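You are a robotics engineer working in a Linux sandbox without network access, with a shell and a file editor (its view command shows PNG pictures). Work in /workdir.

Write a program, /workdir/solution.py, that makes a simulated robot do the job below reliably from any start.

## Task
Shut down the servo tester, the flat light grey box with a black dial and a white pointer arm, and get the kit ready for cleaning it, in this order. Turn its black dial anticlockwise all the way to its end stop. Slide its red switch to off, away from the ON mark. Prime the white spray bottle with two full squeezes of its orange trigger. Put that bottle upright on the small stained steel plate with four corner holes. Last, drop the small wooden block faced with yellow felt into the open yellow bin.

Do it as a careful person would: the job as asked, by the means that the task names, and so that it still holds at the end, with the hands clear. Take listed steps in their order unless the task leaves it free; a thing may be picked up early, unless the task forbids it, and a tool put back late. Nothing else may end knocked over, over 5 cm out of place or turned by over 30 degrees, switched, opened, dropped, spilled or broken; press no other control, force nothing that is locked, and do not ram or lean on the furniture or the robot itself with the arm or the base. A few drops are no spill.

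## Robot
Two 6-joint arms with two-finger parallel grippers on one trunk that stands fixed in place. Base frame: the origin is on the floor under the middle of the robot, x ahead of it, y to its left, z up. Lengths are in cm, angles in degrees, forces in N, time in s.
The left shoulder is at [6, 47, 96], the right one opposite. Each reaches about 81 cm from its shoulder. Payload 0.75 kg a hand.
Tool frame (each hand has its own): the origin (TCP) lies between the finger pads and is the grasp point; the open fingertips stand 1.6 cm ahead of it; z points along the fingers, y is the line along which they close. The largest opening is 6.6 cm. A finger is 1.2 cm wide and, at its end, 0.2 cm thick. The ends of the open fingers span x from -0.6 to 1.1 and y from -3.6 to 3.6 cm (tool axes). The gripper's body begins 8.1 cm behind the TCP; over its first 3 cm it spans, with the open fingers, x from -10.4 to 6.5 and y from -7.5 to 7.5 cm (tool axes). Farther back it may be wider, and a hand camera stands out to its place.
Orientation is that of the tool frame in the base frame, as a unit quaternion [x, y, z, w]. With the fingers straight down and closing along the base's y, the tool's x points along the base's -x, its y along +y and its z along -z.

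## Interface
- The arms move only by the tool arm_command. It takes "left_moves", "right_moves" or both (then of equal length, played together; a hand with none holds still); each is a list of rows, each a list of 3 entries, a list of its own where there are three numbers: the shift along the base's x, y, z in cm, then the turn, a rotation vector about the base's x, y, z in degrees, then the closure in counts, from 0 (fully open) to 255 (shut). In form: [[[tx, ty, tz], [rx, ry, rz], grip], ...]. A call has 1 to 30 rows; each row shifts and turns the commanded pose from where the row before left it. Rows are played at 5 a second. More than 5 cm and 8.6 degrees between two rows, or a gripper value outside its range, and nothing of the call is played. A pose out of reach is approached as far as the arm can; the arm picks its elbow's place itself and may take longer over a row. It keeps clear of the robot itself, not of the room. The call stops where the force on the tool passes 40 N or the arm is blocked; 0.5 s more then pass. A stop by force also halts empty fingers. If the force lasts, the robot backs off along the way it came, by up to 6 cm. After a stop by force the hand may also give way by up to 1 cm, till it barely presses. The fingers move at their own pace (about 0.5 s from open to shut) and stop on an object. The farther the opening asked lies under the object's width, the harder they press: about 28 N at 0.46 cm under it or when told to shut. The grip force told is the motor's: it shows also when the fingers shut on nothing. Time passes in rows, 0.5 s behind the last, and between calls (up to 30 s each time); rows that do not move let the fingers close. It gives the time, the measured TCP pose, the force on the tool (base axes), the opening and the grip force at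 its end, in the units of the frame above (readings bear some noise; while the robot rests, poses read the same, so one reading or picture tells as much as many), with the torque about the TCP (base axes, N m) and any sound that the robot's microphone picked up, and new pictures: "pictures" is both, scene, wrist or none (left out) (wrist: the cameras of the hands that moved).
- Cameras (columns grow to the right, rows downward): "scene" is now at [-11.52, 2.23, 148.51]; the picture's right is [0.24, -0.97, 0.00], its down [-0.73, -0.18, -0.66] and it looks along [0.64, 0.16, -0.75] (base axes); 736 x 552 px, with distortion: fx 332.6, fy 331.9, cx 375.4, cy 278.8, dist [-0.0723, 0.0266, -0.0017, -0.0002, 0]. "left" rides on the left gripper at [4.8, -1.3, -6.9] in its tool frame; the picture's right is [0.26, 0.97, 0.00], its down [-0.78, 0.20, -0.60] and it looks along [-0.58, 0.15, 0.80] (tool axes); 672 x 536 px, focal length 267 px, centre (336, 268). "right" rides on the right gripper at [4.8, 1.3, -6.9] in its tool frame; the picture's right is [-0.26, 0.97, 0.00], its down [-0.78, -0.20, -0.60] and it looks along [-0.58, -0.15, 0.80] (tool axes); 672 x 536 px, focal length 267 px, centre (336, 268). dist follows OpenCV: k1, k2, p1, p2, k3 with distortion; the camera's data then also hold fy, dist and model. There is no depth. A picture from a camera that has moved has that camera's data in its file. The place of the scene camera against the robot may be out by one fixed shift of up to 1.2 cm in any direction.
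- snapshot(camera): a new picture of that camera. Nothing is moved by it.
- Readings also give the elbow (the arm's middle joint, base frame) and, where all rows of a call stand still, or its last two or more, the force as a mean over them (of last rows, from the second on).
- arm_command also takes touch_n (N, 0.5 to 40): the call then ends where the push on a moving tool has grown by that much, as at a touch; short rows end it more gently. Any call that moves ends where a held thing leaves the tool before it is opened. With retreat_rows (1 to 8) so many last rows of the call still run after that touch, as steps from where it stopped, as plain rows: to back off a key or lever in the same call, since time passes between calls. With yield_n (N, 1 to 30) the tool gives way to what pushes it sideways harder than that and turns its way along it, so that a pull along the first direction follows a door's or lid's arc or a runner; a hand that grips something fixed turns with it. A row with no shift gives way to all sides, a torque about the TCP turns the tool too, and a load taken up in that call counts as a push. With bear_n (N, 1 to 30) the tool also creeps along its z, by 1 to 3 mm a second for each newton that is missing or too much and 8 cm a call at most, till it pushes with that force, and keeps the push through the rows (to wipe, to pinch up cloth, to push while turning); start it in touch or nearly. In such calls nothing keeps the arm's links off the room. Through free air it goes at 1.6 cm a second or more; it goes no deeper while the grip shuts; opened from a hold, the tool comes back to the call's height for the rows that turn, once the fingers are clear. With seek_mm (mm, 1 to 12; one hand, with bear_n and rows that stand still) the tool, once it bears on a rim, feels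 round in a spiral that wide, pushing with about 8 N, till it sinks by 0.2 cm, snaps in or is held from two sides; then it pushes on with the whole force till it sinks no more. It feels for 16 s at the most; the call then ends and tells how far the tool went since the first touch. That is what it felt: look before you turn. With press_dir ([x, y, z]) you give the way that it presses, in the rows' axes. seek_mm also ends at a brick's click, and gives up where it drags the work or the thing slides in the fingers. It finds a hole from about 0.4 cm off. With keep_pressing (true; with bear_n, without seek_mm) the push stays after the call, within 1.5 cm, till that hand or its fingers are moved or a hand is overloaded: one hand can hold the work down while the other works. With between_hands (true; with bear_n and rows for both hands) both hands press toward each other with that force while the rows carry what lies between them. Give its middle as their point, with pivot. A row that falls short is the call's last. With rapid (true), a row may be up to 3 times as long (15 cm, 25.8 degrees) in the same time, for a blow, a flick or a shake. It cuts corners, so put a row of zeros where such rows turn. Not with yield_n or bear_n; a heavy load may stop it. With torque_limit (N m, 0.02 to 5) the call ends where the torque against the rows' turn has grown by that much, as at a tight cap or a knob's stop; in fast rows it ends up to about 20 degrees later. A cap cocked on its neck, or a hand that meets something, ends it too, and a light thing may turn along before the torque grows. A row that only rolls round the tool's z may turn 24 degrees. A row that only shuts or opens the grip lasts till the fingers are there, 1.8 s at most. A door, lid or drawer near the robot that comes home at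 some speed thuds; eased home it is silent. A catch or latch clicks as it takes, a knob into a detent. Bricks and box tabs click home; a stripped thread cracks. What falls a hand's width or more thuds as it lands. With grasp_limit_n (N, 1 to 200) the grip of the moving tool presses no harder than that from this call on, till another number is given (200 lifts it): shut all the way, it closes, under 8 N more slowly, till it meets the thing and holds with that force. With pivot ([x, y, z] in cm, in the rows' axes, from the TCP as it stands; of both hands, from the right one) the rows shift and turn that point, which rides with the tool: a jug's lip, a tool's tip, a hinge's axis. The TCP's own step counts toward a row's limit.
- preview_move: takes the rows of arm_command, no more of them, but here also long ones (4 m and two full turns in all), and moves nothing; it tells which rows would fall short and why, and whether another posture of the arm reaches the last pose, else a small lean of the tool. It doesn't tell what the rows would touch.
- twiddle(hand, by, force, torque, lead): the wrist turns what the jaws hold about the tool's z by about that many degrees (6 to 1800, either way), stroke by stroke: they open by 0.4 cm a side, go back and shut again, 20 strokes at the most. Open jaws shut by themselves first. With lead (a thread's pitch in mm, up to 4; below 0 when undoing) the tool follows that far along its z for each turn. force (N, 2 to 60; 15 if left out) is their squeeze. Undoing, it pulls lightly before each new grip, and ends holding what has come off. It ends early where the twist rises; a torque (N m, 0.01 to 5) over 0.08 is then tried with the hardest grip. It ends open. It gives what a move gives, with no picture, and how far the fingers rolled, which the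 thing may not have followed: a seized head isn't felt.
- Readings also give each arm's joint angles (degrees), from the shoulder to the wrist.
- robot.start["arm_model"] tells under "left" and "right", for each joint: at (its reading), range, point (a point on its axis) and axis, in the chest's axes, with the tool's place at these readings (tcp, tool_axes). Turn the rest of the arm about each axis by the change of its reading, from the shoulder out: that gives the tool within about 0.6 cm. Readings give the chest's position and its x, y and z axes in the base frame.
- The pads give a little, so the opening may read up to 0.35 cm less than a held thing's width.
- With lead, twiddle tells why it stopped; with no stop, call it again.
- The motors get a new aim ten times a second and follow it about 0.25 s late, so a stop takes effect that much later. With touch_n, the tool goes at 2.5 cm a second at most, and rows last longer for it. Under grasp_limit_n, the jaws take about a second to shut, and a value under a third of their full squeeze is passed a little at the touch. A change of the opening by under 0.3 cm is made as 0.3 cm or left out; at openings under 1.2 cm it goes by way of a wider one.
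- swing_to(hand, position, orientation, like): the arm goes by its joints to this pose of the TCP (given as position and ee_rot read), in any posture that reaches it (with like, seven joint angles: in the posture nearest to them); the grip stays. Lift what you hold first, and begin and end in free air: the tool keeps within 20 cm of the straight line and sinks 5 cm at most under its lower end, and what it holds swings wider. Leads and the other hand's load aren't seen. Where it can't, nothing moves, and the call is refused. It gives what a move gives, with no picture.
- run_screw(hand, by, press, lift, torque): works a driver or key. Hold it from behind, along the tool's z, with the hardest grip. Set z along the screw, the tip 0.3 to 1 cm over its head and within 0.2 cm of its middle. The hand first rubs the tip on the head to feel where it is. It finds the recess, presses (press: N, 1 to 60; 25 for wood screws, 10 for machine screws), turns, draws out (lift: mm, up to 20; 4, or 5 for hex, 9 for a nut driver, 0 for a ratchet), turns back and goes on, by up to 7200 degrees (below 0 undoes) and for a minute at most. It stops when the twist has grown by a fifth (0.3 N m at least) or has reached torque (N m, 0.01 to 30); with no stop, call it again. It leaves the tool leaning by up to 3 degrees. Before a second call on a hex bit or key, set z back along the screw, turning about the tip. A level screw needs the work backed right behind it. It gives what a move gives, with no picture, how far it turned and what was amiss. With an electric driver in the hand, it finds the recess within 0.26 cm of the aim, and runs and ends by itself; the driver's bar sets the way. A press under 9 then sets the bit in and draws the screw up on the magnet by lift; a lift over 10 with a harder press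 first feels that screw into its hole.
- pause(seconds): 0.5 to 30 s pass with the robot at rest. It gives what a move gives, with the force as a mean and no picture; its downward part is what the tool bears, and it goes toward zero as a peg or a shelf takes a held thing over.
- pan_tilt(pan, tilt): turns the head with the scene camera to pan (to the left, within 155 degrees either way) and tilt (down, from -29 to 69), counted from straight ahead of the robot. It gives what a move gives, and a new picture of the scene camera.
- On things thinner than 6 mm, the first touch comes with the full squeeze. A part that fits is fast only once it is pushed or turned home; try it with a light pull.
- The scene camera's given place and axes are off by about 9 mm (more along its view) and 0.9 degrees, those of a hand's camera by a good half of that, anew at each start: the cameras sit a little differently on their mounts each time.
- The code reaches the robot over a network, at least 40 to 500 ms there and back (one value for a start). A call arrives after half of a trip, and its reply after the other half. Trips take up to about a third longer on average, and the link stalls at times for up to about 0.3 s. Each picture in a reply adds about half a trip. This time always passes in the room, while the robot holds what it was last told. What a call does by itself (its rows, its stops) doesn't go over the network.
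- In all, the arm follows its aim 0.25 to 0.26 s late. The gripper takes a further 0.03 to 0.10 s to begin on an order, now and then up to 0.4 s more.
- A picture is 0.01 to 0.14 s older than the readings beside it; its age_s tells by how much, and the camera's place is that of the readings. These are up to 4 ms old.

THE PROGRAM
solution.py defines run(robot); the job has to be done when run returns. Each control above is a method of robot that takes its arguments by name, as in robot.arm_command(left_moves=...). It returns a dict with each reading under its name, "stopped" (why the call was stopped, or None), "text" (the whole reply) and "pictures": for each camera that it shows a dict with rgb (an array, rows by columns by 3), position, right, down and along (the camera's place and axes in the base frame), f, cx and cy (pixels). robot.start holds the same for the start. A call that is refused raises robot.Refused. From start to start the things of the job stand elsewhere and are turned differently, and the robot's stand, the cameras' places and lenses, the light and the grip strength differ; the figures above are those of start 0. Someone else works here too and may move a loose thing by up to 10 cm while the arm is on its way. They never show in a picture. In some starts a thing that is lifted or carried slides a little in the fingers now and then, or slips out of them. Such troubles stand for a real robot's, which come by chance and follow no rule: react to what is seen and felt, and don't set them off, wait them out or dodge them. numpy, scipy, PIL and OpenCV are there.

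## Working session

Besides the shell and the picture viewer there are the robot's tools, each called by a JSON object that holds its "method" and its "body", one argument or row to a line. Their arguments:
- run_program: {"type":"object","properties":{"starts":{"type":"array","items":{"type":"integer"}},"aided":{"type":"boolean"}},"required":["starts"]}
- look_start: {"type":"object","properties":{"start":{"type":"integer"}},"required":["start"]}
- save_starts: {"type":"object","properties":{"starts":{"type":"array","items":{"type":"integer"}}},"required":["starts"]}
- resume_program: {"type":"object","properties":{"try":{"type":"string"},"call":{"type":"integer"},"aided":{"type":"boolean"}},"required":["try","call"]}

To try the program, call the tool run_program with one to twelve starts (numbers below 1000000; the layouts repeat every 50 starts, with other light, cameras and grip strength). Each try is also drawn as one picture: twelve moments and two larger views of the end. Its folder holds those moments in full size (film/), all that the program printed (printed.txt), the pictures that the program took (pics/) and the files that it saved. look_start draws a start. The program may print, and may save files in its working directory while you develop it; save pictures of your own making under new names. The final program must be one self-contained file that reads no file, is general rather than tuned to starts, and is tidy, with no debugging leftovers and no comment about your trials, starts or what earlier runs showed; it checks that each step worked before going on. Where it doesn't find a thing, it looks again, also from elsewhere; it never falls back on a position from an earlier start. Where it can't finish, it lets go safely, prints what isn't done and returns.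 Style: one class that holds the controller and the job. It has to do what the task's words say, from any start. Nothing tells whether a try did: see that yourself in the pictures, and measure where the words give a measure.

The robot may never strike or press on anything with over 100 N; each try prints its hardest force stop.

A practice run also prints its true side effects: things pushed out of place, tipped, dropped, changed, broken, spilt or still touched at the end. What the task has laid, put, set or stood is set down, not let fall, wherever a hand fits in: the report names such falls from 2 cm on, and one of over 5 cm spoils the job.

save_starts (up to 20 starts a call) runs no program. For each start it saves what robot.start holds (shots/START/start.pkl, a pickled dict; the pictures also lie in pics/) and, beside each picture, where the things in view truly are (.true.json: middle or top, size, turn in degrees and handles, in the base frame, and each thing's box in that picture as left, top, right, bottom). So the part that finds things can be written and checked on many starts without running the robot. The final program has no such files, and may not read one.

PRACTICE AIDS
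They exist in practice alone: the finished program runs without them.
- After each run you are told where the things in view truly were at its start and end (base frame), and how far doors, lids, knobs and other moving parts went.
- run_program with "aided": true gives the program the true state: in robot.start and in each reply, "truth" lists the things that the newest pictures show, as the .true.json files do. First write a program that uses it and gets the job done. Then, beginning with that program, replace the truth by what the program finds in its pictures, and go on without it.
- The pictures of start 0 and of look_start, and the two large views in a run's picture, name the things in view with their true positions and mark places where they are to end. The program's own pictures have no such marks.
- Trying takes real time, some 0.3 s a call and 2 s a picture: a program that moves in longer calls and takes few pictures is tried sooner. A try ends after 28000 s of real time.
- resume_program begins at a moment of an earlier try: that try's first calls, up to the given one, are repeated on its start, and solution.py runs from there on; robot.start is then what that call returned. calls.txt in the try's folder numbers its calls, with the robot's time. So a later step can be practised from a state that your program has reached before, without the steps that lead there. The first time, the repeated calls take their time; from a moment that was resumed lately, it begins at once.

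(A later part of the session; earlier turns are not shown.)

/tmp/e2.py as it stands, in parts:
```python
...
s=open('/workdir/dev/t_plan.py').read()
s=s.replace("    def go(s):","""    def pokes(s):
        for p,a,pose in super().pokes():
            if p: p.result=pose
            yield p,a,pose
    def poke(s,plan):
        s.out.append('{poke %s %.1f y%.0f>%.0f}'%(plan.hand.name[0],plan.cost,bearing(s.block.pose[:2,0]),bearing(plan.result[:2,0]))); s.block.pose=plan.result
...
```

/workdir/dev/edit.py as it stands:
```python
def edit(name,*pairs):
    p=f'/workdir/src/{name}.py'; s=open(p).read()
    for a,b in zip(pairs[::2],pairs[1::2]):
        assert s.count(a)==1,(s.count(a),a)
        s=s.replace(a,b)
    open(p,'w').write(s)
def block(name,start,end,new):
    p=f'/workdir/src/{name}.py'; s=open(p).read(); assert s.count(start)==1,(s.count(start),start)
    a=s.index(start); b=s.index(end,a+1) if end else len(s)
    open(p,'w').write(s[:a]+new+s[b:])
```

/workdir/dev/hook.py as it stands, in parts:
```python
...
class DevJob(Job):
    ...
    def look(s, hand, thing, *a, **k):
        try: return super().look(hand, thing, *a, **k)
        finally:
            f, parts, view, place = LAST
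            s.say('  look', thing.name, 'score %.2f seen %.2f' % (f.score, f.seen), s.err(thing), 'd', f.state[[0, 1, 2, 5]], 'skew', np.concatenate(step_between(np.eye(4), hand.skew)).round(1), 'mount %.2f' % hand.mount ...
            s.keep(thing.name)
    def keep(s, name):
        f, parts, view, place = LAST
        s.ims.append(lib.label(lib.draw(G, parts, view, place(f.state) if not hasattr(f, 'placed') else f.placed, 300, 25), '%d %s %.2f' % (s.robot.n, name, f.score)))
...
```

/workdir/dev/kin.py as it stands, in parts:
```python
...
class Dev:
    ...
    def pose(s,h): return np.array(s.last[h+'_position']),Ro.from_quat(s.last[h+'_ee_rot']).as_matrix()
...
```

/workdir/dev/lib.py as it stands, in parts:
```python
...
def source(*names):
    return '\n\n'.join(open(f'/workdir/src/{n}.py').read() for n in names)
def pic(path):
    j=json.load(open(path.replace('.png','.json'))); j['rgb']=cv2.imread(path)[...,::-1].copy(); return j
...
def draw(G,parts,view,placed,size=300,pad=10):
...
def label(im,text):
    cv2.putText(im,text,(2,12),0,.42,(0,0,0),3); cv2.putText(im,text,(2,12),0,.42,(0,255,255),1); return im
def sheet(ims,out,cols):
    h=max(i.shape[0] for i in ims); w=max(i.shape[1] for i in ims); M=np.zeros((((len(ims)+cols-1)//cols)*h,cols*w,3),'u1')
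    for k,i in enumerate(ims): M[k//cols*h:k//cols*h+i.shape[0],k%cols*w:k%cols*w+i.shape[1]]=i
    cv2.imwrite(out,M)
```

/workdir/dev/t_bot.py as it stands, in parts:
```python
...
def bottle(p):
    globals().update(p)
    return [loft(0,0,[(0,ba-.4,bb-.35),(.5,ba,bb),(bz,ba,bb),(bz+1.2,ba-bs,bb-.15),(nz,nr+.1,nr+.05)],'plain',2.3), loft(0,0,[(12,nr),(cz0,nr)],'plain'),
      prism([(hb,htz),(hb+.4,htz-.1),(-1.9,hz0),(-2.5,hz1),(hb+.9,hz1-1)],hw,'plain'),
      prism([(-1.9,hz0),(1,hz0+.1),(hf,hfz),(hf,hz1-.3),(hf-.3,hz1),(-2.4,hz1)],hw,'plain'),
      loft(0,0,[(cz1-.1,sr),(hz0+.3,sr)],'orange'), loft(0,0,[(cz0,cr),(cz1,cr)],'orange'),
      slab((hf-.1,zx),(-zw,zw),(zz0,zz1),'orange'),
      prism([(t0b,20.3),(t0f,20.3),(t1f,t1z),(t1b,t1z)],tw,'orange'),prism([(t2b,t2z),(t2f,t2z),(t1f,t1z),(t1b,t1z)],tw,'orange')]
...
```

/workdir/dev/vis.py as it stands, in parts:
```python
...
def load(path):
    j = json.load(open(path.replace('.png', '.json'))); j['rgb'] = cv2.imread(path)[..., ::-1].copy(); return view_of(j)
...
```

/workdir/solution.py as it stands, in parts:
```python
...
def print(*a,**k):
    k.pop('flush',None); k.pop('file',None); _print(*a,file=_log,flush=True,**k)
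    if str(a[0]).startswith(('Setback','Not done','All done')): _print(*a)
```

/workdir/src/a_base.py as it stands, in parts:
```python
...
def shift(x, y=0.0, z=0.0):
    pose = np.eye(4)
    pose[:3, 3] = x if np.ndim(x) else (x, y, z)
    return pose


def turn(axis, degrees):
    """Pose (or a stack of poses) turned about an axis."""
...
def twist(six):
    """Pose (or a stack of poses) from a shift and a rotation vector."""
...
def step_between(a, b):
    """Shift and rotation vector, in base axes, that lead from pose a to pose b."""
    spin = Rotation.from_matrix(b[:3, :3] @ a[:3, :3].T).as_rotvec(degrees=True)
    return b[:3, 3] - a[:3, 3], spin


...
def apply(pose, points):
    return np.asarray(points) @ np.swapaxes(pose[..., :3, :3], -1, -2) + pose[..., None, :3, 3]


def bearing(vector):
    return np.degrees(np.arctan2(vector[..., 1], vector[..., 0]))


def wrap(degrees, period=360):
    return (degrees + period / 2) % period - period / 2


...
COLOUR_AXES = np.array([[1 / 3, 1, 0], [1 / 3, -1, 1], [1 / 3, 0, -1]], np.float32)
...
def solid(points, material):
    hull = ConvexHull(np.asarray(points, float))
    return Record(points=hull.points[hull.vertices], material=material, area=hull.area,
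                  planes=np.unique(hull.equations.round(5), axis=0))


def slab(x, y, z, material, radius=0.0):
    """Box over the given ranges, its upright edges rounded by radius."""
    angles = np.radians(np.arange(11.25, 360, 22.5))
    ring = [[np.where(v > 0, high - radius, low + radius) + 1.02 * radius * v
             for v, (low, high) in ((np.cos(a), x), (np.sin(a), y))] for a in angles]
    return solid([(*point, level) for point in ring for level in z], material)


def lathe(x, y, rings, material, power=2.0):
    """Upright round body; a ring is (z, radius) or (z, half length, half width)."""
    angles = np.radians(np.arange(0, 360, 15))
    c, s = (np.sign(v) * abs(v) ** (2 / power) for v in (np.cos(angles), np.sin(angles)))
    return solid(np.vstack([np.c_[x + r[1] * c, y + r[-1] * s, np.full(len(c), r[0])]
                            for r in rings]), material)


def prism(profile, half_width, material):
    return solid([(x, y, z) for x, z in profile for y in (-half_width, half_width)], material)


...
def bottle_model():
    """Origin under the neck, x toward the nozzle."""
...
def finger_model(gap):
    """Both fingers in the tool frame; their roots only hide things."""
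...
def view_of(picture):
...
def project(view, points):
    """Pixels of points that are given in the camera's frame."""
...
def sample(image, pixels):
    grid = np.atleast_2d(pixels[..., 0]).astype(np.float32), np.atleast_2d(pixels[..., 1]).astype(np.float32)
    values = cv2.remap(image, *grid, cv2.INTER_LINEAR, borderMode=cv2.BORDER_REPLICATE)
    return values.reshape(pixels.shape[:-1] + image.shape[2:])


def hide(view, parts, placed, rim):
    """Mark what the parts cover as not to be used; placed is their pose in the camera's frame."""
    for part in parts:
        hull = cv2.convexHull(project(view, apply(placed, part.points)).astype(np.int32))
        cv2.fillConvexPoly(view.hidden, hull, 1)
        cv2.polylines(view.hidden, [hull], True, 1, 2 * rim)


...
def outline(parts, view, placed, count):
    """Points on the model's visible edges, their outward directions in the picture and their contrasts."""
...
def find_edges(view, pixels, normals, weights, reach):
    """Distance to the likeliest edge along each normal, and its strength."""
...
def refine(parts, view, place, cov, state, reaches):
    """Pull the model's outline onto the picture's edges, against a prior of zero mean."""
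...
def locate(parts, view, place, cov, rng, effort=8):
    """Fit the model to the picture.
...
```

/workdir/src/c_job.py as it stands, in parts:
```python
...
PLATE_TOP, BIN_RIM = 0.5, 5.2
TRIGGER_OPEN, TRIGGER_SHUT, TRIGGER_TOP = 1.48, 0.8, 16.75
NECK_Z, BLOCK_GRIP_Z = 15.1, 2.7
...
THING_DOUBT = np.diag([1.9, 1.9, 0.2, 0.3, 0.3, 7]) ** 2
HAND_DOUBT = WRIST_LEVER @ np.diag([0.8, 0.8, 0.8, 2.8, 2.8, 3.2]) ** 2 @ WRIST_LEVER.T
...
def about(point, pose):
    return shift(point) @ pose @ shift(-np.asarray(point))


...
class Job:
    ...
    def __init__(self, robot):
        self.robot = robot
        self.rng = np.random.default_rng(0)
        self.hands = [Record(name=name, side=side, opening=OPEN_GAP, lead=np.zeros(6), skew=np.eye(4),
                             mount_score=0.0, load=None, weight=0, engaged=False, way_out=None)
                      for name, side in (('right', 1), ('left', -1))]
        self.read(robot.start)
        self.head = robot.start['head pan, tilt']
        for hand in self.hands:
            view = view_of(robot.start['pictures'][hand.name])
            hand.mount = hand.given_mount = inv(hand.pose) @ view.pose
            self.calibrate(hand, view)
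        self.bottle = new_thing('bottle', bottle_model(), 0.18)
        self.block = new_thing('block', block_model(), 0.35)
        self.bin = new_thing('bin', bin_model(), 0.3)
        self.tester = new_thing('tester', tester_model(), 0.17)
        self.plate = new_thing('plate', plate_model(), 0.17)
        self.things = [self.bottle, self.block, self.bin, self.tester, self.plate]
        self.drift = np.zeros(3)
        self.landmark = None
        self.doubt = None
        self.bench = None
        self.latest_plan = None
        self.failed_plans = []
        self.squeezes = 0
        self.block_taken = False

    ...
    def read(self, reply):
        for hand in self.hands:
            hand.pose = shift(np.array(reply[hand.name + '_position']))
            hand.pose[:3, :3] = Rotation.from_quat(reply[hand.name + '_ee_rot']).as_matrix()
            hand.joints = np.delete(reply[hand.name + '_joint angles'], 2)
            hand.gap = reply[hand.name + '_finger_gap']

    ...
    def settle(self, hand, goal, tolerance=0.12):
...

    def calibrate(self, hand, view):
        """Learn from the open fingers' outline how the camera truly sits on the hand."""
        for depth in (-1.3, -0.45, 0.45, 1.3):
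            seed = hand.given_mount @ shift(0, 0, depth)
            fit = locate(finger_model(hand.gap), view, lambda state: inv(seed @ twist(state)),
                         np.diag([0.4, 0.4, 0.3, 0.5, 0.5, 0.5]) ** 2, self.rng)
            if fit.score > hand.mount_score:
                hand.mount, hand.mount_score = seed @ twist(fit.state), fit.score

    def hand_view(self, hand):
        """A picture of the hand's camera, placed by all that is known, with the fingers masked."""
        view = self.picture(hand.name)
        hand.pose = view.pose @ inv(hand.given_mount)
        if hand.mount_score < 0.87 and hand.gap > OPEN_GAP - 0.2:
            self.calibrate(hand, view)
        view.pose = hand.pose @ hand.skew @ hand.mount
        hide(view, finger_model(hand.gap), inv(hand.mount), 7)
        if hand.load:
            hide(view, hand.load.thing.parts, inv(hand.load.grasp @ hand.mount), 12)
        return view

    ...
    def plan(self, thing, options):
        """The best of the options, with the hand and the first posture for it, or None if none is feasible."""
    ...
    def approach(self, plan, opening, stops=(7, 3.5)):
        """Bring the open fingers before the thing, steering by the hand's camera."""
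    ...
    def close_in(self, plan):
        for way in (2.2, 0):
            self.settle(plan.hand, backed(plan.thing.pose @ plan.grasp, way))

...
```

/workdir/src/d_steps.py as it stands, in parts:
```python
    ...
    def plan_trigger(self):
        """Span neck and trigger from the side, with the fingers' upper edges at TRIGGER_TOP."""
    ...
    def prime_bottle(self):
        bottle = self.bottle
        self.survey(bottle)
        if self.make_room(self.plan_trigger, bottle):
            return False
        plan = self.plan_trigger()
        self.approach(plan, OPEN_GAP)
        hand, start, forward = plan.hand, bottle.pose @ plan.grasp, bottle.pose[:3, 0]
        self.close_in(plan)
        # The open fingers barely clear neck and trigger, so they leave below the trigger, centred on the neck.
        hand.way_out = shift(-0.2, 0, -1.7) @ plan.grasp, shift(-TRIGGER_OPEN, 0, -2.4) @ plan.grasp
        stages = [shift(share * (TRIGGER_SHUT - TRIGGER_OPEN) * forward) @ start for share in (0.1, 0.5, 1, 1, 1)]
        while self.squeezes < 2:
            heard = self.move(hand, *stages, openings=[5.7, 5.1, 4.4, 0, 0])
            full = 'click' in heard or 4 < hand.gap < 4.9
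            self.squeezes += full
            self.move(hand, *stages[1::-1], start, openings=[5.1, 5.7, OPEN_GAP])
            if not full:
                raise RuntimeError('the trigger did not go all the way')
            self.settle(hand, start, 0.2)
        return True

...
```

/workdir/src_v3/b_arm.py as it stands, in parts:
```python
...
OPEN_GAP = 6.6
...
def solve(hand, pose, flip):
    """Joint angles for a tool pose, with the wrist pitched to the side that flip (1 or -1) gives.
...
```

```bash
cd /workdir && cat > dev/t_collect.py <<'EOF'
import sys,re; sys.path.insert(0,'/workdir/dev')
from lib import *
exec(source('a_base','b_arm','c_job')+'\n'+source('d_steps'))
rng=np.random.default_rng(0); parts=bottle_model(); out=[]
for run in sys.argv[2:]:
    log=open(run+'/log.txt').read()
    C=[(np.array(m[0].split(),float),float(m[1])) for m in re.findall(r'true \[([-\d. ]+)\] yaw ([-\d.]+)',log)]
    C=[shift(c[0],c[1],90+(c[2]>101.55)*.5)@turn('z',y+180)@shift(-.8) for c,y in C if c[2]<101.9]
    U=[]
    for T in C:
        if all(norm(T-u)>1.2 or abs(wrap(bearing(T[:2,0])-bearing(u[:2,0])))>8 for u in U): U.append(T)
    seen=set(); mounts={}
    for h in ('left','right'):
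        v=view_of(pic(f'{run}/pics/000_{h}.png')); s=1 if h=='right' else -1
        m=shift(4.8,1.3*s,-6.9); m[:3,:3]=Rotation.from_matrix(np.array([[-.26*s,.97,0],[-.78,-.2*s,-.6],[-.58,-.15*s,.8]]).T).as_matrix(); mounts[h]=m
    for f in sorted(glob.glob(run+'/pics/*_left.png')+glob.glob(run+'/pics/*_right.png')):
        v=view_of(pic(f)); c=v.log@COLOUR_AXES; key=tuple((v.pose[:3,3]/2.5).round())
        if ((c[...,1]>.4)&(c[...,2]>.4)).sum()<700 or key in seen: continue
        m=mounts[f.split('_')[-1][:-4]]; pose=v.pose@inv(m)
        dark=cv2.dilate(((v.log.mean(-1)<4.0)&(abs(c[...,1])<.15)).astype('u1'),np.ones((3,3)))
        hide(v,finger_model(6.6),inv(m),14)
        fits=[]
        for T in U:
            p=apply(inv(pose)@T,[(0,0,15)])[0]
            if not(1.5<p[2]<15 and abs(p[0])<4 and abs(p[1])<4): continue
            place=lambda s:inv(pose@twist(s[...,6:])@m)@T@twist(s[...,:6])
            g=locate(parts,v,place,block_diag(THING_DOUBT,HAND_DOUBT),rng,14); g.placed=place(g.state); fits.append(g)
        if fits:
            g=max(fits,key=lambda g:g.score)
            if g.score>.3: seen.add(key); out.append((f,m,g.placed,g.score))
pickle.dump(out,open(sys.argv[1],'wb')); print(len(out))
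EOF
export OMP_NUM_THREADS=1; (python dev/t_collect.py dev/c1.pkl runs/035_start{13,51,52,53,54} runs/034_start15 runs/030_start{0,5} & python dev/t_collect.py dev/c2.pkl runs/035_start{58,59,61} runs/034_start{19,24} runs/033_start{6,23} runs/030_start{7,16}; wait)
```

```text
34
37
```

```bash
cd /workdir && cat > dev/t_bundle.py <<'EOF'
import sys,re; sys.path.insert(0,'/workdir/dev')
from lib import *
exec(source('a_base','b_arm','c_job')+'\n'+source('d_steps'))
D=pickle.load(open('dev/c1.pkl','rb'))+pickle.load(open('dev/c2.pkl','rb'))
P0=dict(b0=4.19,w0=2.6,z1=7.7,z2=8.9,b2=3.89,w2=2.45,z3=13.67,b3=1.49,w3=1.44,rn=1.39,zc0=16.44,rc=1.55,zc1=18.25,rs=1.0,
 ax=-4.06,az=18.46,bx=-3.66,bz=18.36,cx=-1.9,cz=19.2,dx=-2.5,dz=22.5,ex=-3.2,ez=21.5,wt=1.1,we=1.1,wd=1.1,wh=1.1,wf=1.1,
 fx=1,fz=19.3,gx=4.49,gz=20.3,hz=22.2,ix=4.2,iz=22.5,n1=5.94,ny=.63,nz0=20.69,nz1=22.27,
 t0=3.39,t1=3.92,t2=4.64,t3=4.09,tz=17.83,t4=3.91,t5=4.32,tz0=15.72,tw=.59)
def raw(p):
    p=Record(**p); ang=np.radians(np.arange(0,360,15))
    def la(rings,pw=2):
        c,s=(np.sign(v)*abs(v)**(2/pw) for v in (np.cos(ang),np.sin(ang))); return np.vstack([np.c_[r[1]*c,r[-1]*s,np.full(len(c),r[0])] for r in rings])
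    pr=lambda prof:np.array([(x,s*w,z) for x,z,w in prof for s in (-1,1)])
    return [(la([(0,3.8,2.25),(.5,p.b0,p.w0),(p.z1,p.b0,p.w0),(p.z2,p.b2,p.w2),(p.z3,p.b3,p.w3)],2.3),'white'),(la([(12,p.rn),(p.zc0,p.rn)]),'white'),
     (pr([(p.ax,p.az,p.wt),(p.bx,p.bz,p.wt),(p.cx,p.cz,p.wh),(p.dx,p.dz,p.wd),(p.ex,p.ez,p.we)]),'white'),
     (pr([(p.cx,p.cz,p.wh),(p.fx,p.fz,p.wh),(p.gx,p.gz,p.wf),(p.gx,p.hz,p.wf),(p.ix,p.iz,p.wf),(p.dx,p.dz,p.wd)]),'white'),
     (la([(p.zc1-.1,p.rs),(19.5,p.rs)]),'orange'),(la([(p.zc0,p.rc),(p.zc1,p.rc)]),'orange'),
     (pr([(x,z,p.ny) for x in (p.gx-.1,p.n1) for z in (p.nz0,p.nz1)]),'orange'),
     (pr([(p.t0,20.3,p.tw),(p.t1,20.3,p.tw),(p.t2,p.tz,p.tw),(p.t3,p.tz,p.tw)]),'orange'),(pr([(p.t4,p.tz0,p.tw),(p.t5,p.tz0,p.tw),(p.t2,p.tz,p.tw),(p.t3,p.tz,p.tw)]),'orange')]
names=list(P0); x0=np.array([P0[k] for k in names],float); x=x0.copy()
V=[]
for f,m,placed,sc in D:
    v=view_of(pic(f)); hide(v,finger_model(6.6),inv(m),14); V.append(Record(v=v,placed=placed,f=f))
prior=np.diag(1/np.array([1,1,1,3,3,3.])**2)*.05
for it,reach in enumerate([12,12,10,8,8,6,6,5,4,4,3,3]):
    R=raw(dict(zip(names,x))); parts=[solid(a,b) for a,b in R]; allp=np.vstack([a for a,b in R])
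    dP=np.array([(np.vstack([a for a,b in raw(dict(zip(names,x+.01*e)))])-allp)/.01 for e in np.eye(len(x))])
    H=np.diag(np.full(len(x),1/.25**2)); g=-(x-x0)/.25**2; keep=[]; S=[]
    for e in V:
        v=e.v; pts,n,w=outline(parts,v,e.placed,700); px=project(v,apply(e.placed,pts)); ok=sample(v.hidden,px)==0; pts,n,w,px=pts[ok],n[ok],w[ok],px[ok]
        miss,st=find_edges(v,px,n,w,reach); S.append(np.mean(st*np.exp(-(miss/1.5)**2)))
        # weights of the two raw vertices of the edge that each point lies on
        A=np.zeros((len(pts),len(allp))); off=0; best=np.full(len(pts),1e9); I=np.zeros((len(pts),2),int); U=np.zeros(len(pts))
        for a,_ in R:
            h=cv2.convexHull(project(v,apply(e.placed,a)).astype('f4'),returnPoints=False).ravel()
            for i,j in zip(h,np.roll(h,-1)):
                d=a[j]-a[i]; u=((pts-a[i])@d/(d@d+1e-9)).clip(0,1); r=norm(pts-a[i]-u[:,None]*d,axis=1); b=r<best; best[b]=r[b]; I[b]=off+i,off+j; U[b]=u[b]
            off+=len(a)
        dX=dP[:,I[:,0]]*(1-U)[:,None]+dP[:,I[:,1]]*U[:,None]
        Jp=((project(v,apply(e.placed,pts+.01*dX))-px)*n).sum(-1).T/.01
        Jq=((project(v,apply(e.placed@about((0,0,16),twist(.01*np.eye(6))),pts))-px)*n).sum(-1).T/.01
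        wt=.05*st**2/(1+(miss/max(reach/2.5,1))**2)**2
        Hqq=Jq.T@(Jq*wt[:,None])+prior; Hqp=Jq.T@(Jp*wt[:,None]); gq=Jq.T@(wt*miss)
        H+=Jp.T@(Jp*wt[:,None])-Hqp.T@inv(Hqq)@Hqp; g+=Jp.T@(wt*miss)-Hqp.T@inv(Hqq)@gq; keep.append((Hqq,Hqp,gq))
    # hold scale: collar radius and heights are tied weakly by the prior
    dx=np.linalg.solve(H,g); x+=dx
    for e,(Hqq,Hqp,gq) in zip(V,keep): e.placed=e.placed@about((0,0,16),twist(np.linalg.solve(Hqq,gq-Hqp@dx)))
    print(it,np.percentile(S,[0,10,50,90]))
print(', '.join('%s %.2f(%+.2f)'%(k,a,a-b) for k,a,b in zip(names,x,x0)))
o=np.argsort(S); sheet([label(draw(G:=globals(),parts,V[i].v,V[i].placed,300,20),'%.2f'%S[i]) for i in list(o[:6])+list(o[10::11])],'m.png',4)
EOF
rm -f m.png; OMP_NUM_THREADS=1 python dev/t_bundle.py
```

```text
0 [0.17 0.34 0.44 0.55]
1 [0.19 0.35 0.47 0.6 ]
2 [0.16 0.37 0.5  0.62]
3 [0.22 0.41 0.52 0.63]
4 [0.21 0.42 0.52 0.62]
5 [0.22 0.43 0.53 0.63]
6 [0.23 0.43 0.54 0.64]
7 [0.24 0.44 0.55 0.64]
8 [0.25 0.45 0.55 0.65]
9 [0.25 0.46 0.56 0.65]
10 [0.25 0.47 0.57 0.66]
11 [0.25 0.47 0.56 0.66]
b0 4.25(+0.06), w0 2.75(+0.15), z1 7.77(+0.07), z2 8.73(-0.17), b2 4.00(+0.11), w2 2.55(+0.10), z3 13.81(+0.14), b3 1.40(-0.09), w3 1.51(+0.07), rn 1.42(+0.03), zc0 16.41(-0.03), rc 1.62(+0.07), zc1 18.20(-0.05), rs 1.01(+0.01), ax -3.99(+0.07), az 18.62(+0.16), bx -3.46(+0.20), bz 18.16(-0.20), cx -1.72(+0.18), cz 19.27(+0.07), dx -2.34(+0.16), dz 22.25(-0.25), ex -3.18(+0.02), ez 21.50(-0.00), wt 1.13(+0.03), we 1.09(-0.01), wd 1.04(-0.06), wh 1.03(-0.07), wf 1.12(+0.02), fx 0.97(-0.03), fz 19.47(+0.17), gx 4.37(-0.12), gz 20.55(+0.25), hz 22.24(+0.04), ix 4.21(+0.01), iz 22.58(+0.08), n1 5.78(-0.16), ny 0.71(+0.08), nz0 20.89(+0.20), nz1 22.29(+0.02), t0 3.29(-0.10), t1 3.99(+0.07), t2 4.68(+0.04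), t3 4.11(+0.02), tz 17.71(-0.12), t4 4.00(+0.09), t5 4.39(+0.07), tz0 15.73(+0.01), tw 0.60(+0.01)
```

View /workdir/m.png

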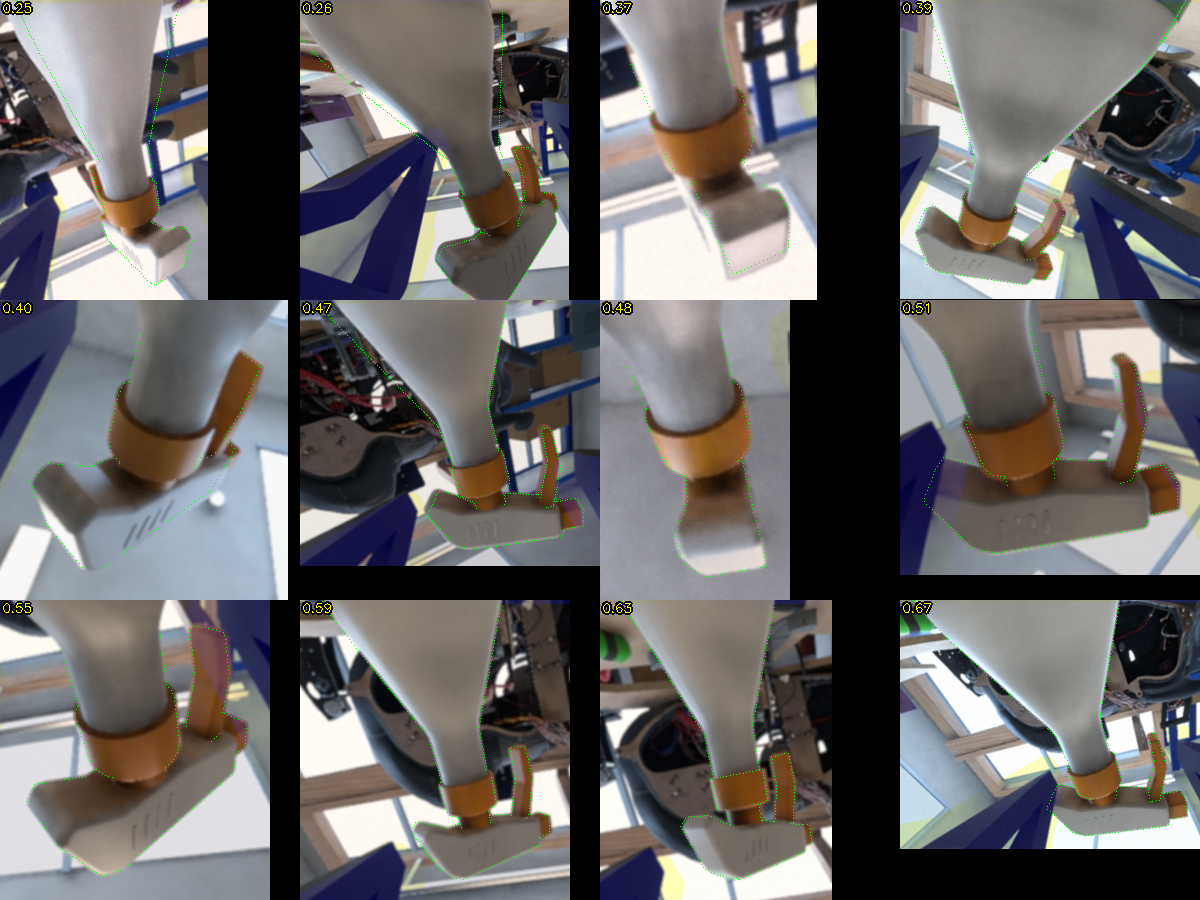

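```bash
cd /workdir && python - <<'EOF'
import sys; sys.path.insert(0,'dev')
from edit import *
block('a_base','def bottle_model():','def plate_model','''def bottle_model():
    """Origin under the neck, x toward the nozzle."""
    body = [(0, 3.8, 2.3), (0.5, 4.23, 2.72), (7.77, 4.23, 2.72), (8.73, 3.98, 2.53), (13.8, 1.41, 1.49)]
    tail = [(-3.99, 18.62), (-3.46, 18.16), (-1.72, 19.27), (-2.34, 22.25), (-3.18, 21.5)]
    head = [(-1.72, 19.27), (0.97, 19.47), (4.37, 20.55), (4.37, 22.24), (4.21, 22.58), (-2.34, 22.25)]
    return [lathe(0, 0, body, 'white', 2.3),
            lathe(0, 0, [(12, 1.42), (16.41, 1.42)], 'white'),
            prism(tail, 1.08, 'white'),
            prism(head, 1.08, 'white'),
            lathe(0, 0, [(18.1, 1.0), (19.5, 1.0)], 'orange'),
            lathe(0, 0, [(16.41, 1.62), (18.2, 1.62)], 'orange'),
            slab((4.27, 5.78), (-0.71, 0.71), (20.89, 22.29), 'orange'),
            prism([(3.29, 20.3), (3.99, 20.3), (4.68, 17.71), (4.11, 17.71)], 0.6, 'orange'),
            prism([(4.0, 15.73), (4.39, 15.73), (4.68, 17.71), (4.11, 17.71)], 0.6, 'orange')]


''')
EOF
python - <<'EOF'
import json
for t in json.load(open('/workdir/shots/2/pics/000_scene.true.json'))['things']:
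    if 'bottle' in t['name']: print(t)
EOF
cat > dev/t_m.py <<'EOF'
import sys,re; sys.path.insert(0,'/workdir/dev')
from lib import *
exec(source('a_base','b_arm','c_job')+'\n'+source('d_steps'))
rng=np.random.default_rng(0); ims=[]
for f in sys.argv[1:]:
    s=1 if 'right' in f else -1
    m=shift(4.8,1.3*s,-6.9); m[:3,:3]=Rotation.from_matrix(np.array([[-.26*s,.97,0],[-.78,-.2*s,-.6],[-.58,-.15*s,.8]]).T).as_matrix()
    v=view_of(pic(f)); F=[]
    for d in (-1.3,-.45,.45,1.3):
        seed=m@shift(0,0,d); g=locate(finger_model(6.6),v,lambda st:inv(seed@twist(st)),np.diag([.4,.4,.3,.5,.5,.5])**2,rng); g.m=seed@twist(g.state); F.append(g)
    g=max(F,key=lambda g:g.score); print(f[5:],'%.2f'%g.score,np.concatenate(step_between(m,g.m)))
    ims.append(label(draw(globals(),finger_model(6.6),v,inv(g.m),600,100),f[-13:]))
sheet(ims[:4],'m.png',2)
EOF
ls runs/035_start52/pics/*right.png | sed 's/.*\///' | head -24 | tr '\n' ' '
```

```text
{'name': 'flux remover bottle trigger', 'centre': [55.4, -26.0, 108.0], 'handles': [[55.1, -25.4, 107.5]], 'moves': 'turns', 'axis': [-0.87, -0.49, 0.0], 'pivot': [55.6, -26.3, 110.3], 'now': -0.0, 'shut_open': [0.0, 20.0], 'box': [458, 283, 467, 288]}
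{'name': 'flux remover bottle', 'centre': [56.9, -28.7, 101.2], 'size': [9.9, 5.2, 22.5], 'yaw': -61.0, 'tilt': 0, 'foot_top_z': [90.0, 112.5], 'box': [449, 265, 489, 353]}
000_right.png 010_right.png 014_right.png 016_right.png 029_right.png 037_right.png 041_right.png 043_right.png 056_right.png 066_right.png 069_right.png 072_right.png 078_right.png 081_right.png 083_right.png 086_right.png 099_right.png 102_right.png 105_right.png 112_right.png 115_right.png 118_right.png 120_right.png 134_right.png 
```

```bash
cd /workdir && sed -i 's/    H=np.diag(np.full(len(x),1\/.25\*\*2)); g=-(x-x0)\/.25\*\*2;/    sg=np.array([.004 if k in ("w0","b0","n1","iz") else .25 for k in names]); H=np.diag(1\/sg**2); g=-(x-x0)\/sg**2;/; s/b0=4.19/b0=4.16/; s/n1=5.94/n1=5.76/; s/if True: pass//' dev/t_bundle.py && sed -i 's/^V=\[\]/V=[]; D=[d for d in D if d[3]>.34]/' dev/t_bundle.py && OMP_NUM_THREADS=1 python dev/t_bundle.py | tail -2; rm -f m.png;  OMP_NUM_THREADS=1 python dev/t_m.py runs/035_start52/pics/{072,078,081,083,000,029,066,069,056,010}_right.png
```

```text
11 [0.25 0.47 0.57 0.68]
b0 4.16(+0.00), w0 2.60(+0.00), z1 7.92(+0.22), z2 8.77(-0.13), b2 3.93(+0.04), w2 2.46(+0.01), z3 13.79(+0.12), b3 1.38(-0.11), w3 1.47(+0.03), rn 1.41(+0.02), zc0 16.36(-0.08), rc 1.60(+0.05), zc1 18.13(-0.12), rs 1.01(+0.01), ax -3.95(+0.11), az 18.59(+0.13), bx -3.44(+0.22), bz 18.13(-0.23), cx -1.67(+0.23), cz 19.24(+0.04), dx -2.31(+0.19), dz 22.20(-0.30), ex -3.14(+0.06), ez 21.47(-0.03), wt 1.12(+0.02), we 1.08(-0.02), wd 1.04(-0.06), wh 1.02(-0.08), wf 1.13(+0.03), fx 0.99(-0.01), fz 19.44(+0.14), gx 4.34(-0.15), gz 20.52(+0.22), hz 22.24(+0.04), ix 4.17(-0.03), iz 22.50(+0.00), n1 5.76(-0.00), ny 0.70(+0.07), nz0 20.85(+0.16), nz1 22.25(-0.02), t0 3.19(-0.20), t1 3.97(+0.05), t2 4.65(+0.01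), t3 4.06(-0.03), tz 17.68(-0.15), t4 3.94(+0.03), t5 4.35(+0.03), tz0 15.69(-0.03), tw 0.58(-0.01)
035_start52/pics/072_right.png 0.81 [-0.66 -0.18  0.26  0.15 -0.29 -0.06]
035_start52/pics/078_right.png 0.79 [-0.66 -0.2   0.27  0.1  -0.34 -0.12]
035_start52/pics/081_right.png 0.81 [-0.65 -0.22  0.23  0.11 -0.32 -0.27]
035_start52/pics/083_right.png 0.82 [-0.65 -0.22  0.23  0.07 -0.31 -0.27]
035_start52/pics/000_right.png 0.75 [-0.68 -0.19  0.25  0.1  -0.12  0.02]
035_start52/pics/029_right.png 0.84 [-0.69 -0.18  0.27  0.21 -0.09 -0.  ]
035_start52/pics/066_right.png 0.87 [-0.91 -0.6   1.12  0.28 -0.09 -0.97]
035_start52/pics/069_right.png 0.83 [-0.66 -0.18  0.27  0.15 -0.27 -0.02]
035_start52/pics/056_right.png 0.79 [-0.66 -0.19  0.27  0.14 -0.26 -0.05]
035_start52/pics/010_right.png 0.77 [-0.66 -0.2   0.26  0.12 -0.21 -0.06]
```

View /workdir/m.png

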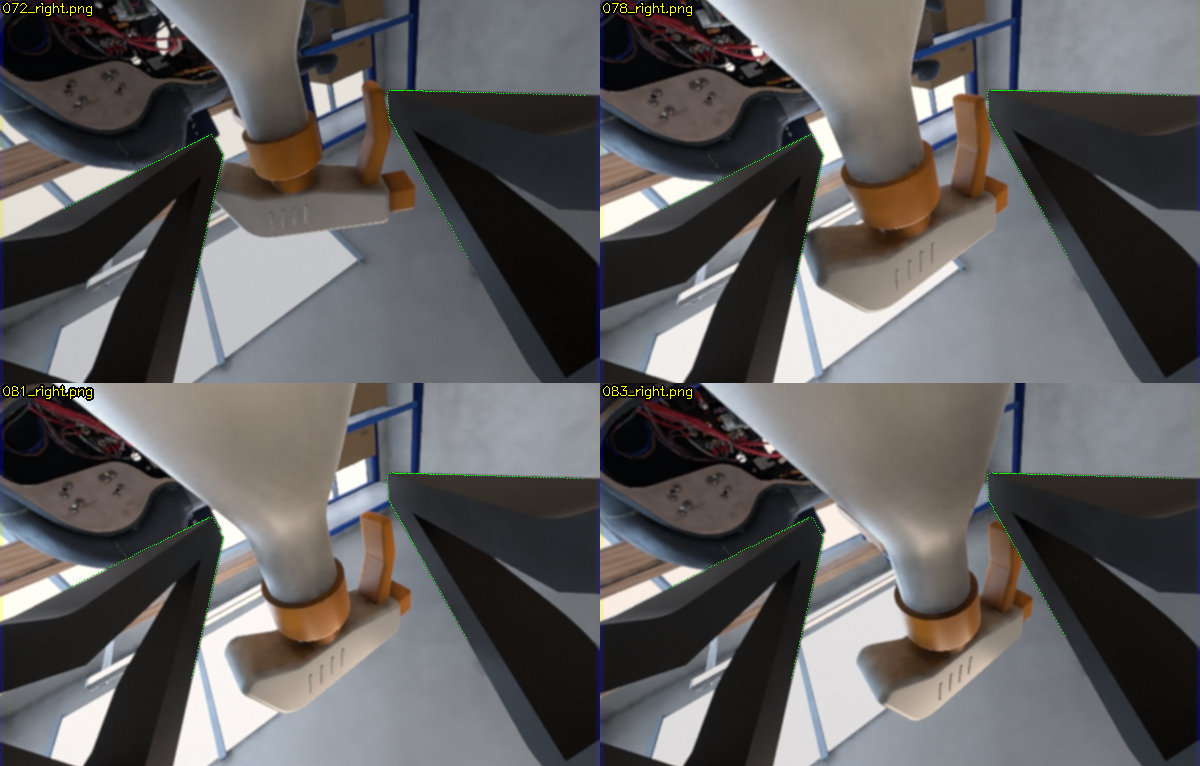

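```bash
cd /workdir && cat > dev/t_m2.py <<'EOF'
import sys,re; sys.path.insert(0,'/workdir/dev')
from lib import *
exec(source('a_base','b_arm','c_job')+'\n'+source('d_steps'))
rng=np.random.default_rng(0)
def cal(v,m):
    F=[]
    for d in (-1.3,-.45,.45,1.3):
        seed=m@shift(0,0,d); g=locate(finger_model(6.6),v,lambda st:inv(seed@twist(st)),np.diag([.4,.4,.3,.5,.5,.5])**2,rng); g.m=seed@twist(g.state); F.append(g)
    g=max(F,key=lambda g:g.score); return g.score,np.concatenate(step_between(m,g.m))
for run in sys.argv[1:]:
  for h,s in (('right',1),('left',-1)):
    m=shift(4.8,1.3*s,-6.9); m[:3,:3]=Rotation.from_matrix(np.array([[-.26*s,.97,0],[-.78,-.2*s,-.6],[-.58,-.15*s,.8]]).T).as_matrix()
    V=[view_of(pic(f)) for f in sorted(glob.glob(f'{run}/pics/*_{h}.png'))]
    # keep pictures with open fingers: dark where the start picture's finger tips are
    s0,x0=cal(V[0],m); mm=m.copy(); mm[:3,3]+=x0[:3]; R=[(s0,x0)]; U=[V[0]]
    for v in V[1:]:
        if len(U)>=7: break
        g=refine(finger_model(6.6),v,lambda st:inv(mm@twist(st)),np.diag([.1,.1,.1,.5,.5,.5])**2,np.zeros(6),(6,4,3,2))
        if g.score>.5: U.append(v); R.append(cal(v,m))
    X=np.array([r[1] for r in R]); med=np.median(X,0); out=[]
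    for k in (2,4,7):
        v=Record(**vars(U[0])); v.log=np.mean([u.log for u in U[:k]],0); sc,x=cal(v,m); out.append('%.2f/%.2f'%(sc,norm(x[:3]-med[:3])))
    print(run[5:],h[0],med[:3],' '.join('%.2f/%.2f'%(r[0],norm(r[1][:3]-med[:3])) for r in R),'| mean',*out,flush=True)
EOF
export OMP_NUM_THREADS=1; (python dev/t_m2.py runs/035_start{13,51,52,53,54} runs/034_start15 > o1.txt & python dev/t_m2.py runs/035_start{58,59,61} runs/034_start{19,24} runs/033_start6 > o2.txt; wait); cat o1.txt o2.txt
```

```text
035_start13 r [-0.25  0.54  0.32] 0.91/0.01 0.94/0.02 0.89/0.00 0.93/0.01 0.90/0.02 0.78/0.02 0.82/0.01 | mean 0.94/0.01 0.94/0.01 0.92/0.03
035_start13 l [-0.9  -0.33 -0.19] 0.71/0.02 0.82/0.02 0.81/0.02 0.83/0.03 0.74/0.01 0.81/0.00 0.79/0.03 | mean 0.79/0.02 0.84/0.02 0.83/0.02
035_start51 r [-0.03 -0.5  -0.69] 0.95/0.04 0.83/0.01 0.73/0.02 0.75/0.04 0.91/0.00 0.77/0.01 0.79/0.02 | mean 0.93/0.03 0.90/0.03 0.90/0.02
035_start51 l [-0.34  0.48  0.28] 0.96/0.00 0.79/0.03 0.88/0.01 0.91/0.01 0.74/0.96 | mean 0.93/0.01 0.94/0.01 0.92/0.00
035_start52 r [-0.67 -0.19  0.27] 0.75/0.02 0.77/0.02 0.84/0.02 0.81/0.00 0.79/0.01 0.87/0.98 0.83/0.02 | mean 0.83/0.02 0.87/0.01 0.87/0.01
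035_start52 l [-0.34  0.53  0.76] 0.91/0.91 0.81/0.03 0.79/0.02 0.79/0.01 0.76/0.06 | mean 0.91/0.90 0.85/0.91 0.82/0.91
035_start53 r [-0.77 -0.54  0.88] 0.93/0.03 0.77/0.04 0.91/0.02 0.79/0.04 0.81/0.02 0.93/0.01 0.88/0.00 | mean 0.90/0.04 0.88/0.03 0.91/0.02
035_start53 l [-0.04  0.27  0.05] 0.96/0.03 0.92/0.01 0.91/0.03 0.91/0.01 0.81/0.01 0.86/0.04 0.84/0.03 | mean 0.96/0.01 0.95/0.01 0.93/0.00
035_start54 r [-0.02  0.42 -0.8 ] 0.88/0.03 0.72/0.03 0.90/0.01 0.71/0.05 0.86/0.03 0.90/0.01 0.89/0.03 | mean 0.82/0.04 0.81/0.03 0.88/0.03
035_start54 l [-0.11  0.38 -0.84] 0.94/0.01 0.92/0.00 0.94/0.00 0.95/0.01 0.89/0.01 | mean 0.94/0.01 0.94/0.00 0.94/0.00
034_start15 r [-0.37 -0.36  0.11] 0.94/0.03 0.90/0.01 0.80/0.06 0.90/0.04 0.81/0.02 0.71/0.01 0.75/0.01 | mean 0.93/0.02 0.93/0.01 0.88/0.01
034_start15 l [ 0.41 -0.03 -0.46] 0.93/0.03 0.85/0.01 0.86/0.03 0.90/0.02 0.84/0.01 | mean 0.92/0.02 0.92/0.02 0.92/0.02
035_start58 r [ 0.24 -0.11  0.21] 0.95/0.02 0.74/0.10 0.90/0.00 0.72/0.10 0.79/0.03 0.85/0.01 0.86/0.00 | mean 0.90/0.07 0.87/0.06 0.90/0.04
035_start58 l [ 0.16  0.65 -0.18] 0.95/0.05 0.78/0.01 0.76/0.00 0.79/0.00 0.95/0.03 | mean 0.95/0.05 0.89/0.03 0.92/0.03
035_start59 r [-0.04 -0.3   0.17] 0.86/0.01 0.78/0.09 0.85/0.04 0.88/0.01 0.87/0.00 0.88/0.01 0.87/0.00 | mean 0.89/0.01 0.90/0.01 0.90/0.01
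035_start59 l [ 0.17 -0.17 -0.71] 0.82/0.03 0.83/0.03 0.88/0.01 0.91/0.02 0.91/0.02 0.90/0.08 0.91/0.08 | mean 0.88/0.02 0.90/0.03 0.91/0.01
035_start61 r [ 0.2  -0.11 -0.29] 0.94/0.03 0.64/1.20 0.87/0.00 0.68/0.08 0.75/0.03 0.86/0.02 0.87/0.02 | mean 0.84/0.05 0.84/0.03 0.87/0.01
035_start61 l [ 0.62 -0.12 -0.59] 0.90/0.06 0.86/0.03 0.88/0.02 0.89/0.00 0.88/0.02 | mean 0.89/0.05 0.90/0.01 0.90/0.01
034_start19 r [-0.75 -0.03  0.39] 0.86/0.02 0.86/0.03 0.88/0.01 0.90/0.01 0.89/0.01 | mean 0.90/0.02 0.91/0.03 0.91/0.02
034_start19 l [ 0.01 -0.01 -0.01] 0.91/0.04 0.91/0.01 0.91/0.00 0.91/0.00 0.86/0.02 0.91/0.04 0.92/0.00 | mean 0.94/0.01 0.95/0.01 0.94/0.00
034_start24 r [ 0.43 -0.24 -1.11] 0.76/0.02 0.83/0.04 0.86/0.03 0.88/0.03 0.80/0.09 0.80/0.01 0.82/0.01 | mean 0.83/0.01 0.89/0.02 0.85/0.02
034_start24 l [-0.18 -0.13  0.11] 0.90/0.01 0.93/0.01 0.94/0.00 0.93/0.01 0.88/0.01 0.89/0.00 0.89/0.01 | mean 0.91/0.01 0.94/0.00 0.93/0.00
033_start6 r [-0.49  0.03  0.07] 0.87/0.01 0.94/0.02 0.92/0.10 0.92/0.08 0.90/0.02 0.95/0.01 0.94/0.01 | mean 0.92/0.01 0.93/0.03 0.94/0.01
033_start6 l [-0.54  0.43  0.97] 0.95/0.87 0.80/0.00 0.78/0.01 0.82/0.01 0.82/0.95 | mean 0.93/0.87 0.87/0.88 0.89/0.87
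```

```bash
cd /workdir && cat > dev/t_m3.py <<'EOF'
import sys,re; sys.path.insert(0,'/workdir/dev')
from lib import *
exec(source('a_base','b_arm','c_job')+'\n'+source('d_steps'))
rng=np.random.default_rng(0); ims=[]
for f in sys.argv[1:]:
    s=1 if 'right' in f else -1
    m=shift(4.8,1.3*s,-6.9); m[:3,:3]=Rotation.from_matrix(np.array([[-.26*s,.97,0],[-.78,-.2*s,-.6],[-.58,-.15*s,.8]]).T).as_matrix()
    v=view_of(pic(f)); F=[]
    for d in (-1.3,-.45,.45,1.3)*2:
        seed=m@shift(0,0,d); g=locate(finger_model(6.6),v,lambda st:inv(seed@twist(st)),np.diag([.4,.4,.3,.5,.5,.5])**2,rng); g.m=seed@twist(g.state); F.append(g)
    F.sort(key=lambda g:-g.score); a=F[0]; b=next((g for g in F if norm(g.m-a.m)>.5),a)
    for g in a,b:
        x=np.concatenate(step_between(m,g.m)); v2=Record(**vars(v)); v2.log=np.log(15+255*((np.exp(v.log)-15).clip(0)/255)**.55)
        ims.append(label(draw(globals(),finger_model(6.6),v2,inv(g.m),600,40),'%s %.2f %s'%(f[9:],g.score,x[:3])))
sheet(ims,'m.png',2)
EOF
rm -f m.png; OMP_NUM_THREADS=1 python dev/t_m3.py runs/035_start52/pics/066_right.png runs/035_start52/pics/000_left.png runs/033_start6/pics/000_left.png
```

```text
(no output)
```

View /workdir/m.png

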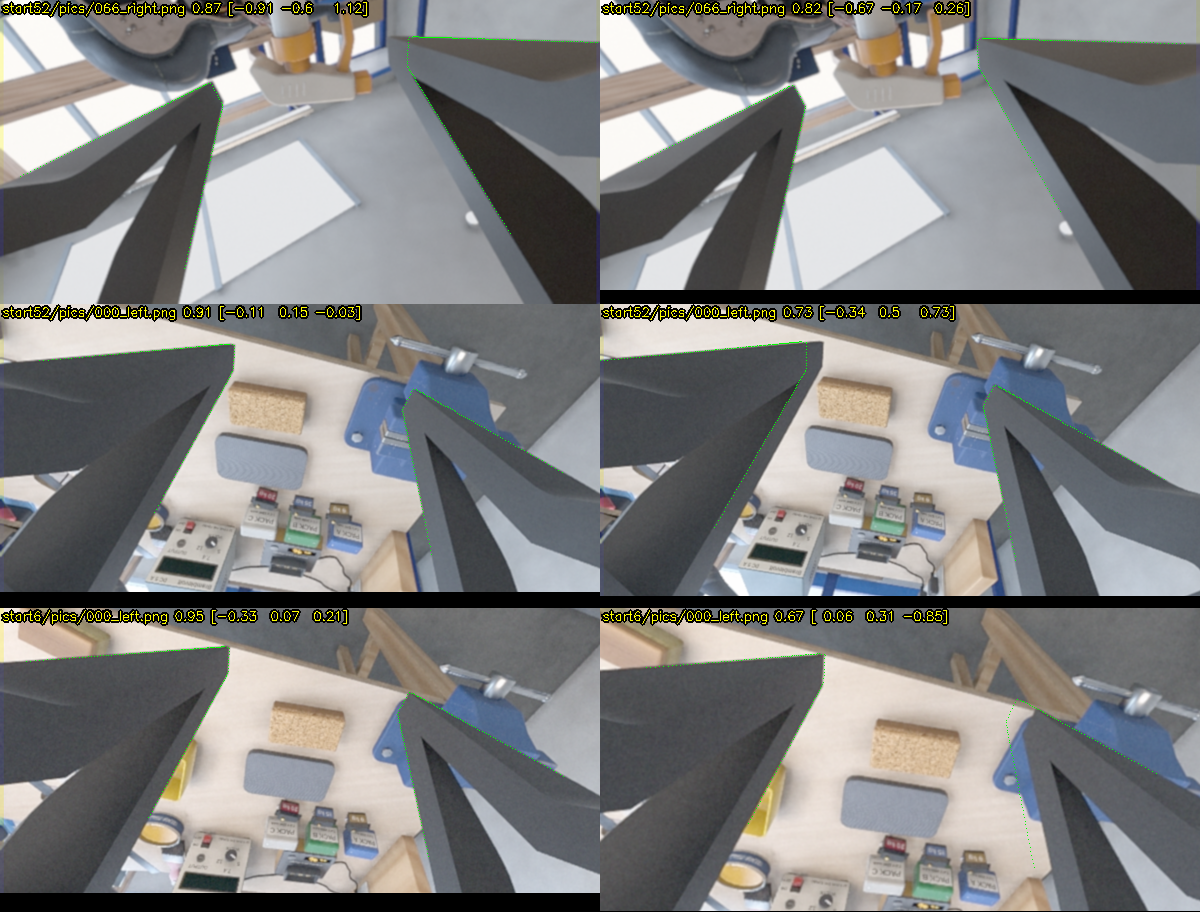

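```bash
cd /workdir && python - <<'EOF'
import sys; sys.path.insert(0,'dev')
from edit import *
block('a_base','def bottle_model():','def plate_model','''def bottle_model():
    """Origin under the neck, x toward the nozzle."""
    body = [(0, 3.8, 2.25), (0.5, 4.16, 2.6), (7.92, 4.16, 2.6), (8.77, 3.93, 2.46), (13.79, 1.38, 1.47)]
    tail = [(-3.95, 18.59), (-3.44, 18.13), (-1.67, 19.24), (-2.31, 22.2), (-3.14, 21.47)]
    head = [(-1.67, 19.24), (0.99, 19.44), (4.34, 20.52), (4.34, 22.24), (4.17, 22.5), (-2.31, 22.2)]
    return [lathe(0, 0, body, 'white', 2.3),
            lathe(0, 0, [(12, 1.41), (16.36, 1.41)], 'white'),
            prism(tail, 1.08, 'white'),
            prism(head, 1.08, 'white'),
            lathe(0, 0, [(18, 1.0), (19.5, 1.0)], 'orange'),
            lathe(0, 0, [(16.36, 1.6), (18.13, 1.6)], 'orange'),
            slab((4.24, 5.76), (-0.7, 0.7), (20.85, 22.25), 'orange'),
            prism([(3.19, 20.3), (3.97, 20.3), (4.65, 17.68), (4.06, 17.68)], 0.58, 'orange'),
            prism([(3.94, 15.69), (4.35, 15.69), (4.65, 17.68), (4.06, 17.68)], 0.58, 'orange')]


''')
block('c_job','    def calibrate(self','    def hand_view','''    def calibrate(self, hand, view):
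        """Learn how the camera truly sits on the hand from the open fingers' outline.

        In the mean of several pictures the fingers stay sharp while the background fades.
        """
        hand.open_pictures.append(view.log)
        mean, fits = Record(**vars(view) | {'log': np.mean(hand.open_pictures, axis=0)}), []
        for depth in (-1.3, -0.45, 0.45, 1.3):
            seed = hand.given_mount @ shift(0, 0, depth)
            fit = locate(finger_model(hand.gap), mean, lambda state: inv(seed @ twist(state)),
                         np.diag([0.4, 0.4, 0.3, 0.5, 0.5, 0.5]) ** 2, self.rng)
            fits.append((fit.score, seed @ twist(fit.state)))
        hand.mount = max(fits, key=lambda fit: fit[0])[1]

''')
edit('c_job','mount_score=0.0, load=None','open_pictures=[], load=None',
'''        if hand.mount_score < 0.87 and hand.gap > OPEN_GAP - 0.2:''','''        if len(hand.open_pictures) < 6 and hand.gap > OPEN_GAP - 0.1:''',
'''TRIGGER_OPEN, TRIGGER_SHUT, TRIGGER_TOP = 1.48, 0.8, 16.75''','''TRIGGER_OPEN, TRIGGER_SHUT, TRIGGER_TOP = 1.48, 0.8, 16.7''')
edit('d_steps','''        self.approach(plan, OPEN_GAP)
        hand, start, forward = plan.hand, bottle.pose @ plan.grasp, bottle.pose[:3, 0]
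        self.close_in(plan)
        # The open fingers barely clear neck and trigger, so they leave below the trigger, centred on the neck.
        hand.way_out = shift(-0.2, 0, -1.7) @ plan.grasp, shift(-TRIGGER_OPEN, 0, -2.4) @ plan.grasp
''','''        # The open fingers barely clear neck and trigger. They come in below the collar, nearer to the round
        # neck than to the flat trigger, and they leave below the trigger, centred on the neck.
        grasp, aside = plan.grasp, (0.15, 0.35, 0)[len(self.failed_plans) % 3]
        plan.grasp = shift(aside, 0, -0.45) @ grasp
        self.approach(plan, OPEN_GAP)
        hand, start, forward = plan.hand, bottle.pose @ grasp, bottle.pose[:3, 0]
        self.close_in(plan)
        hand.way_out = shift(-0.2, 0, -1.7) @ grasp, shift(-TRIGGER_OPEN, 0, -2.4) @ grasp
        self.settle(hand, start)
''','''        plan = self.plan_trigger()
''','''        plan = self.required(self.plan_trigger())
''')
EOF
grep -n "no hand gets" -B3 -A3 src/c_job.py; grep -n "plan and\|not plan" src/d_steps.py; sed -i "s/'mount %.2f' % hand.mount_score/'mount', step_between(hand.given_mount, hand.mount)[0]/" dev/hook.py
```

```text
522-    def approach(self, plan, opening, stops=(7, 3.5)):
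523-        """Bring the open fingers before the thing, steering by the hand's camera."""
524-        if not plan:
525:            raise RuntimeError('no hand gets at it')
526-        hand, thing, self.latest_plan = plan.hand, plan.thing, plan
527-        self.grip(hand, OPEN_GAP)
528-        self.travel(hand, plan.start)
27:        bottle = plan and plan.thing is self.bottle
284:        if not (plan and self.bin.merit and not self.block_taken
327:        if not plan and self.make_room(self.plan_drop, self.bottle):
329:        in_bin = plan and inv(box.pose) @ plan.stations[-1]
```

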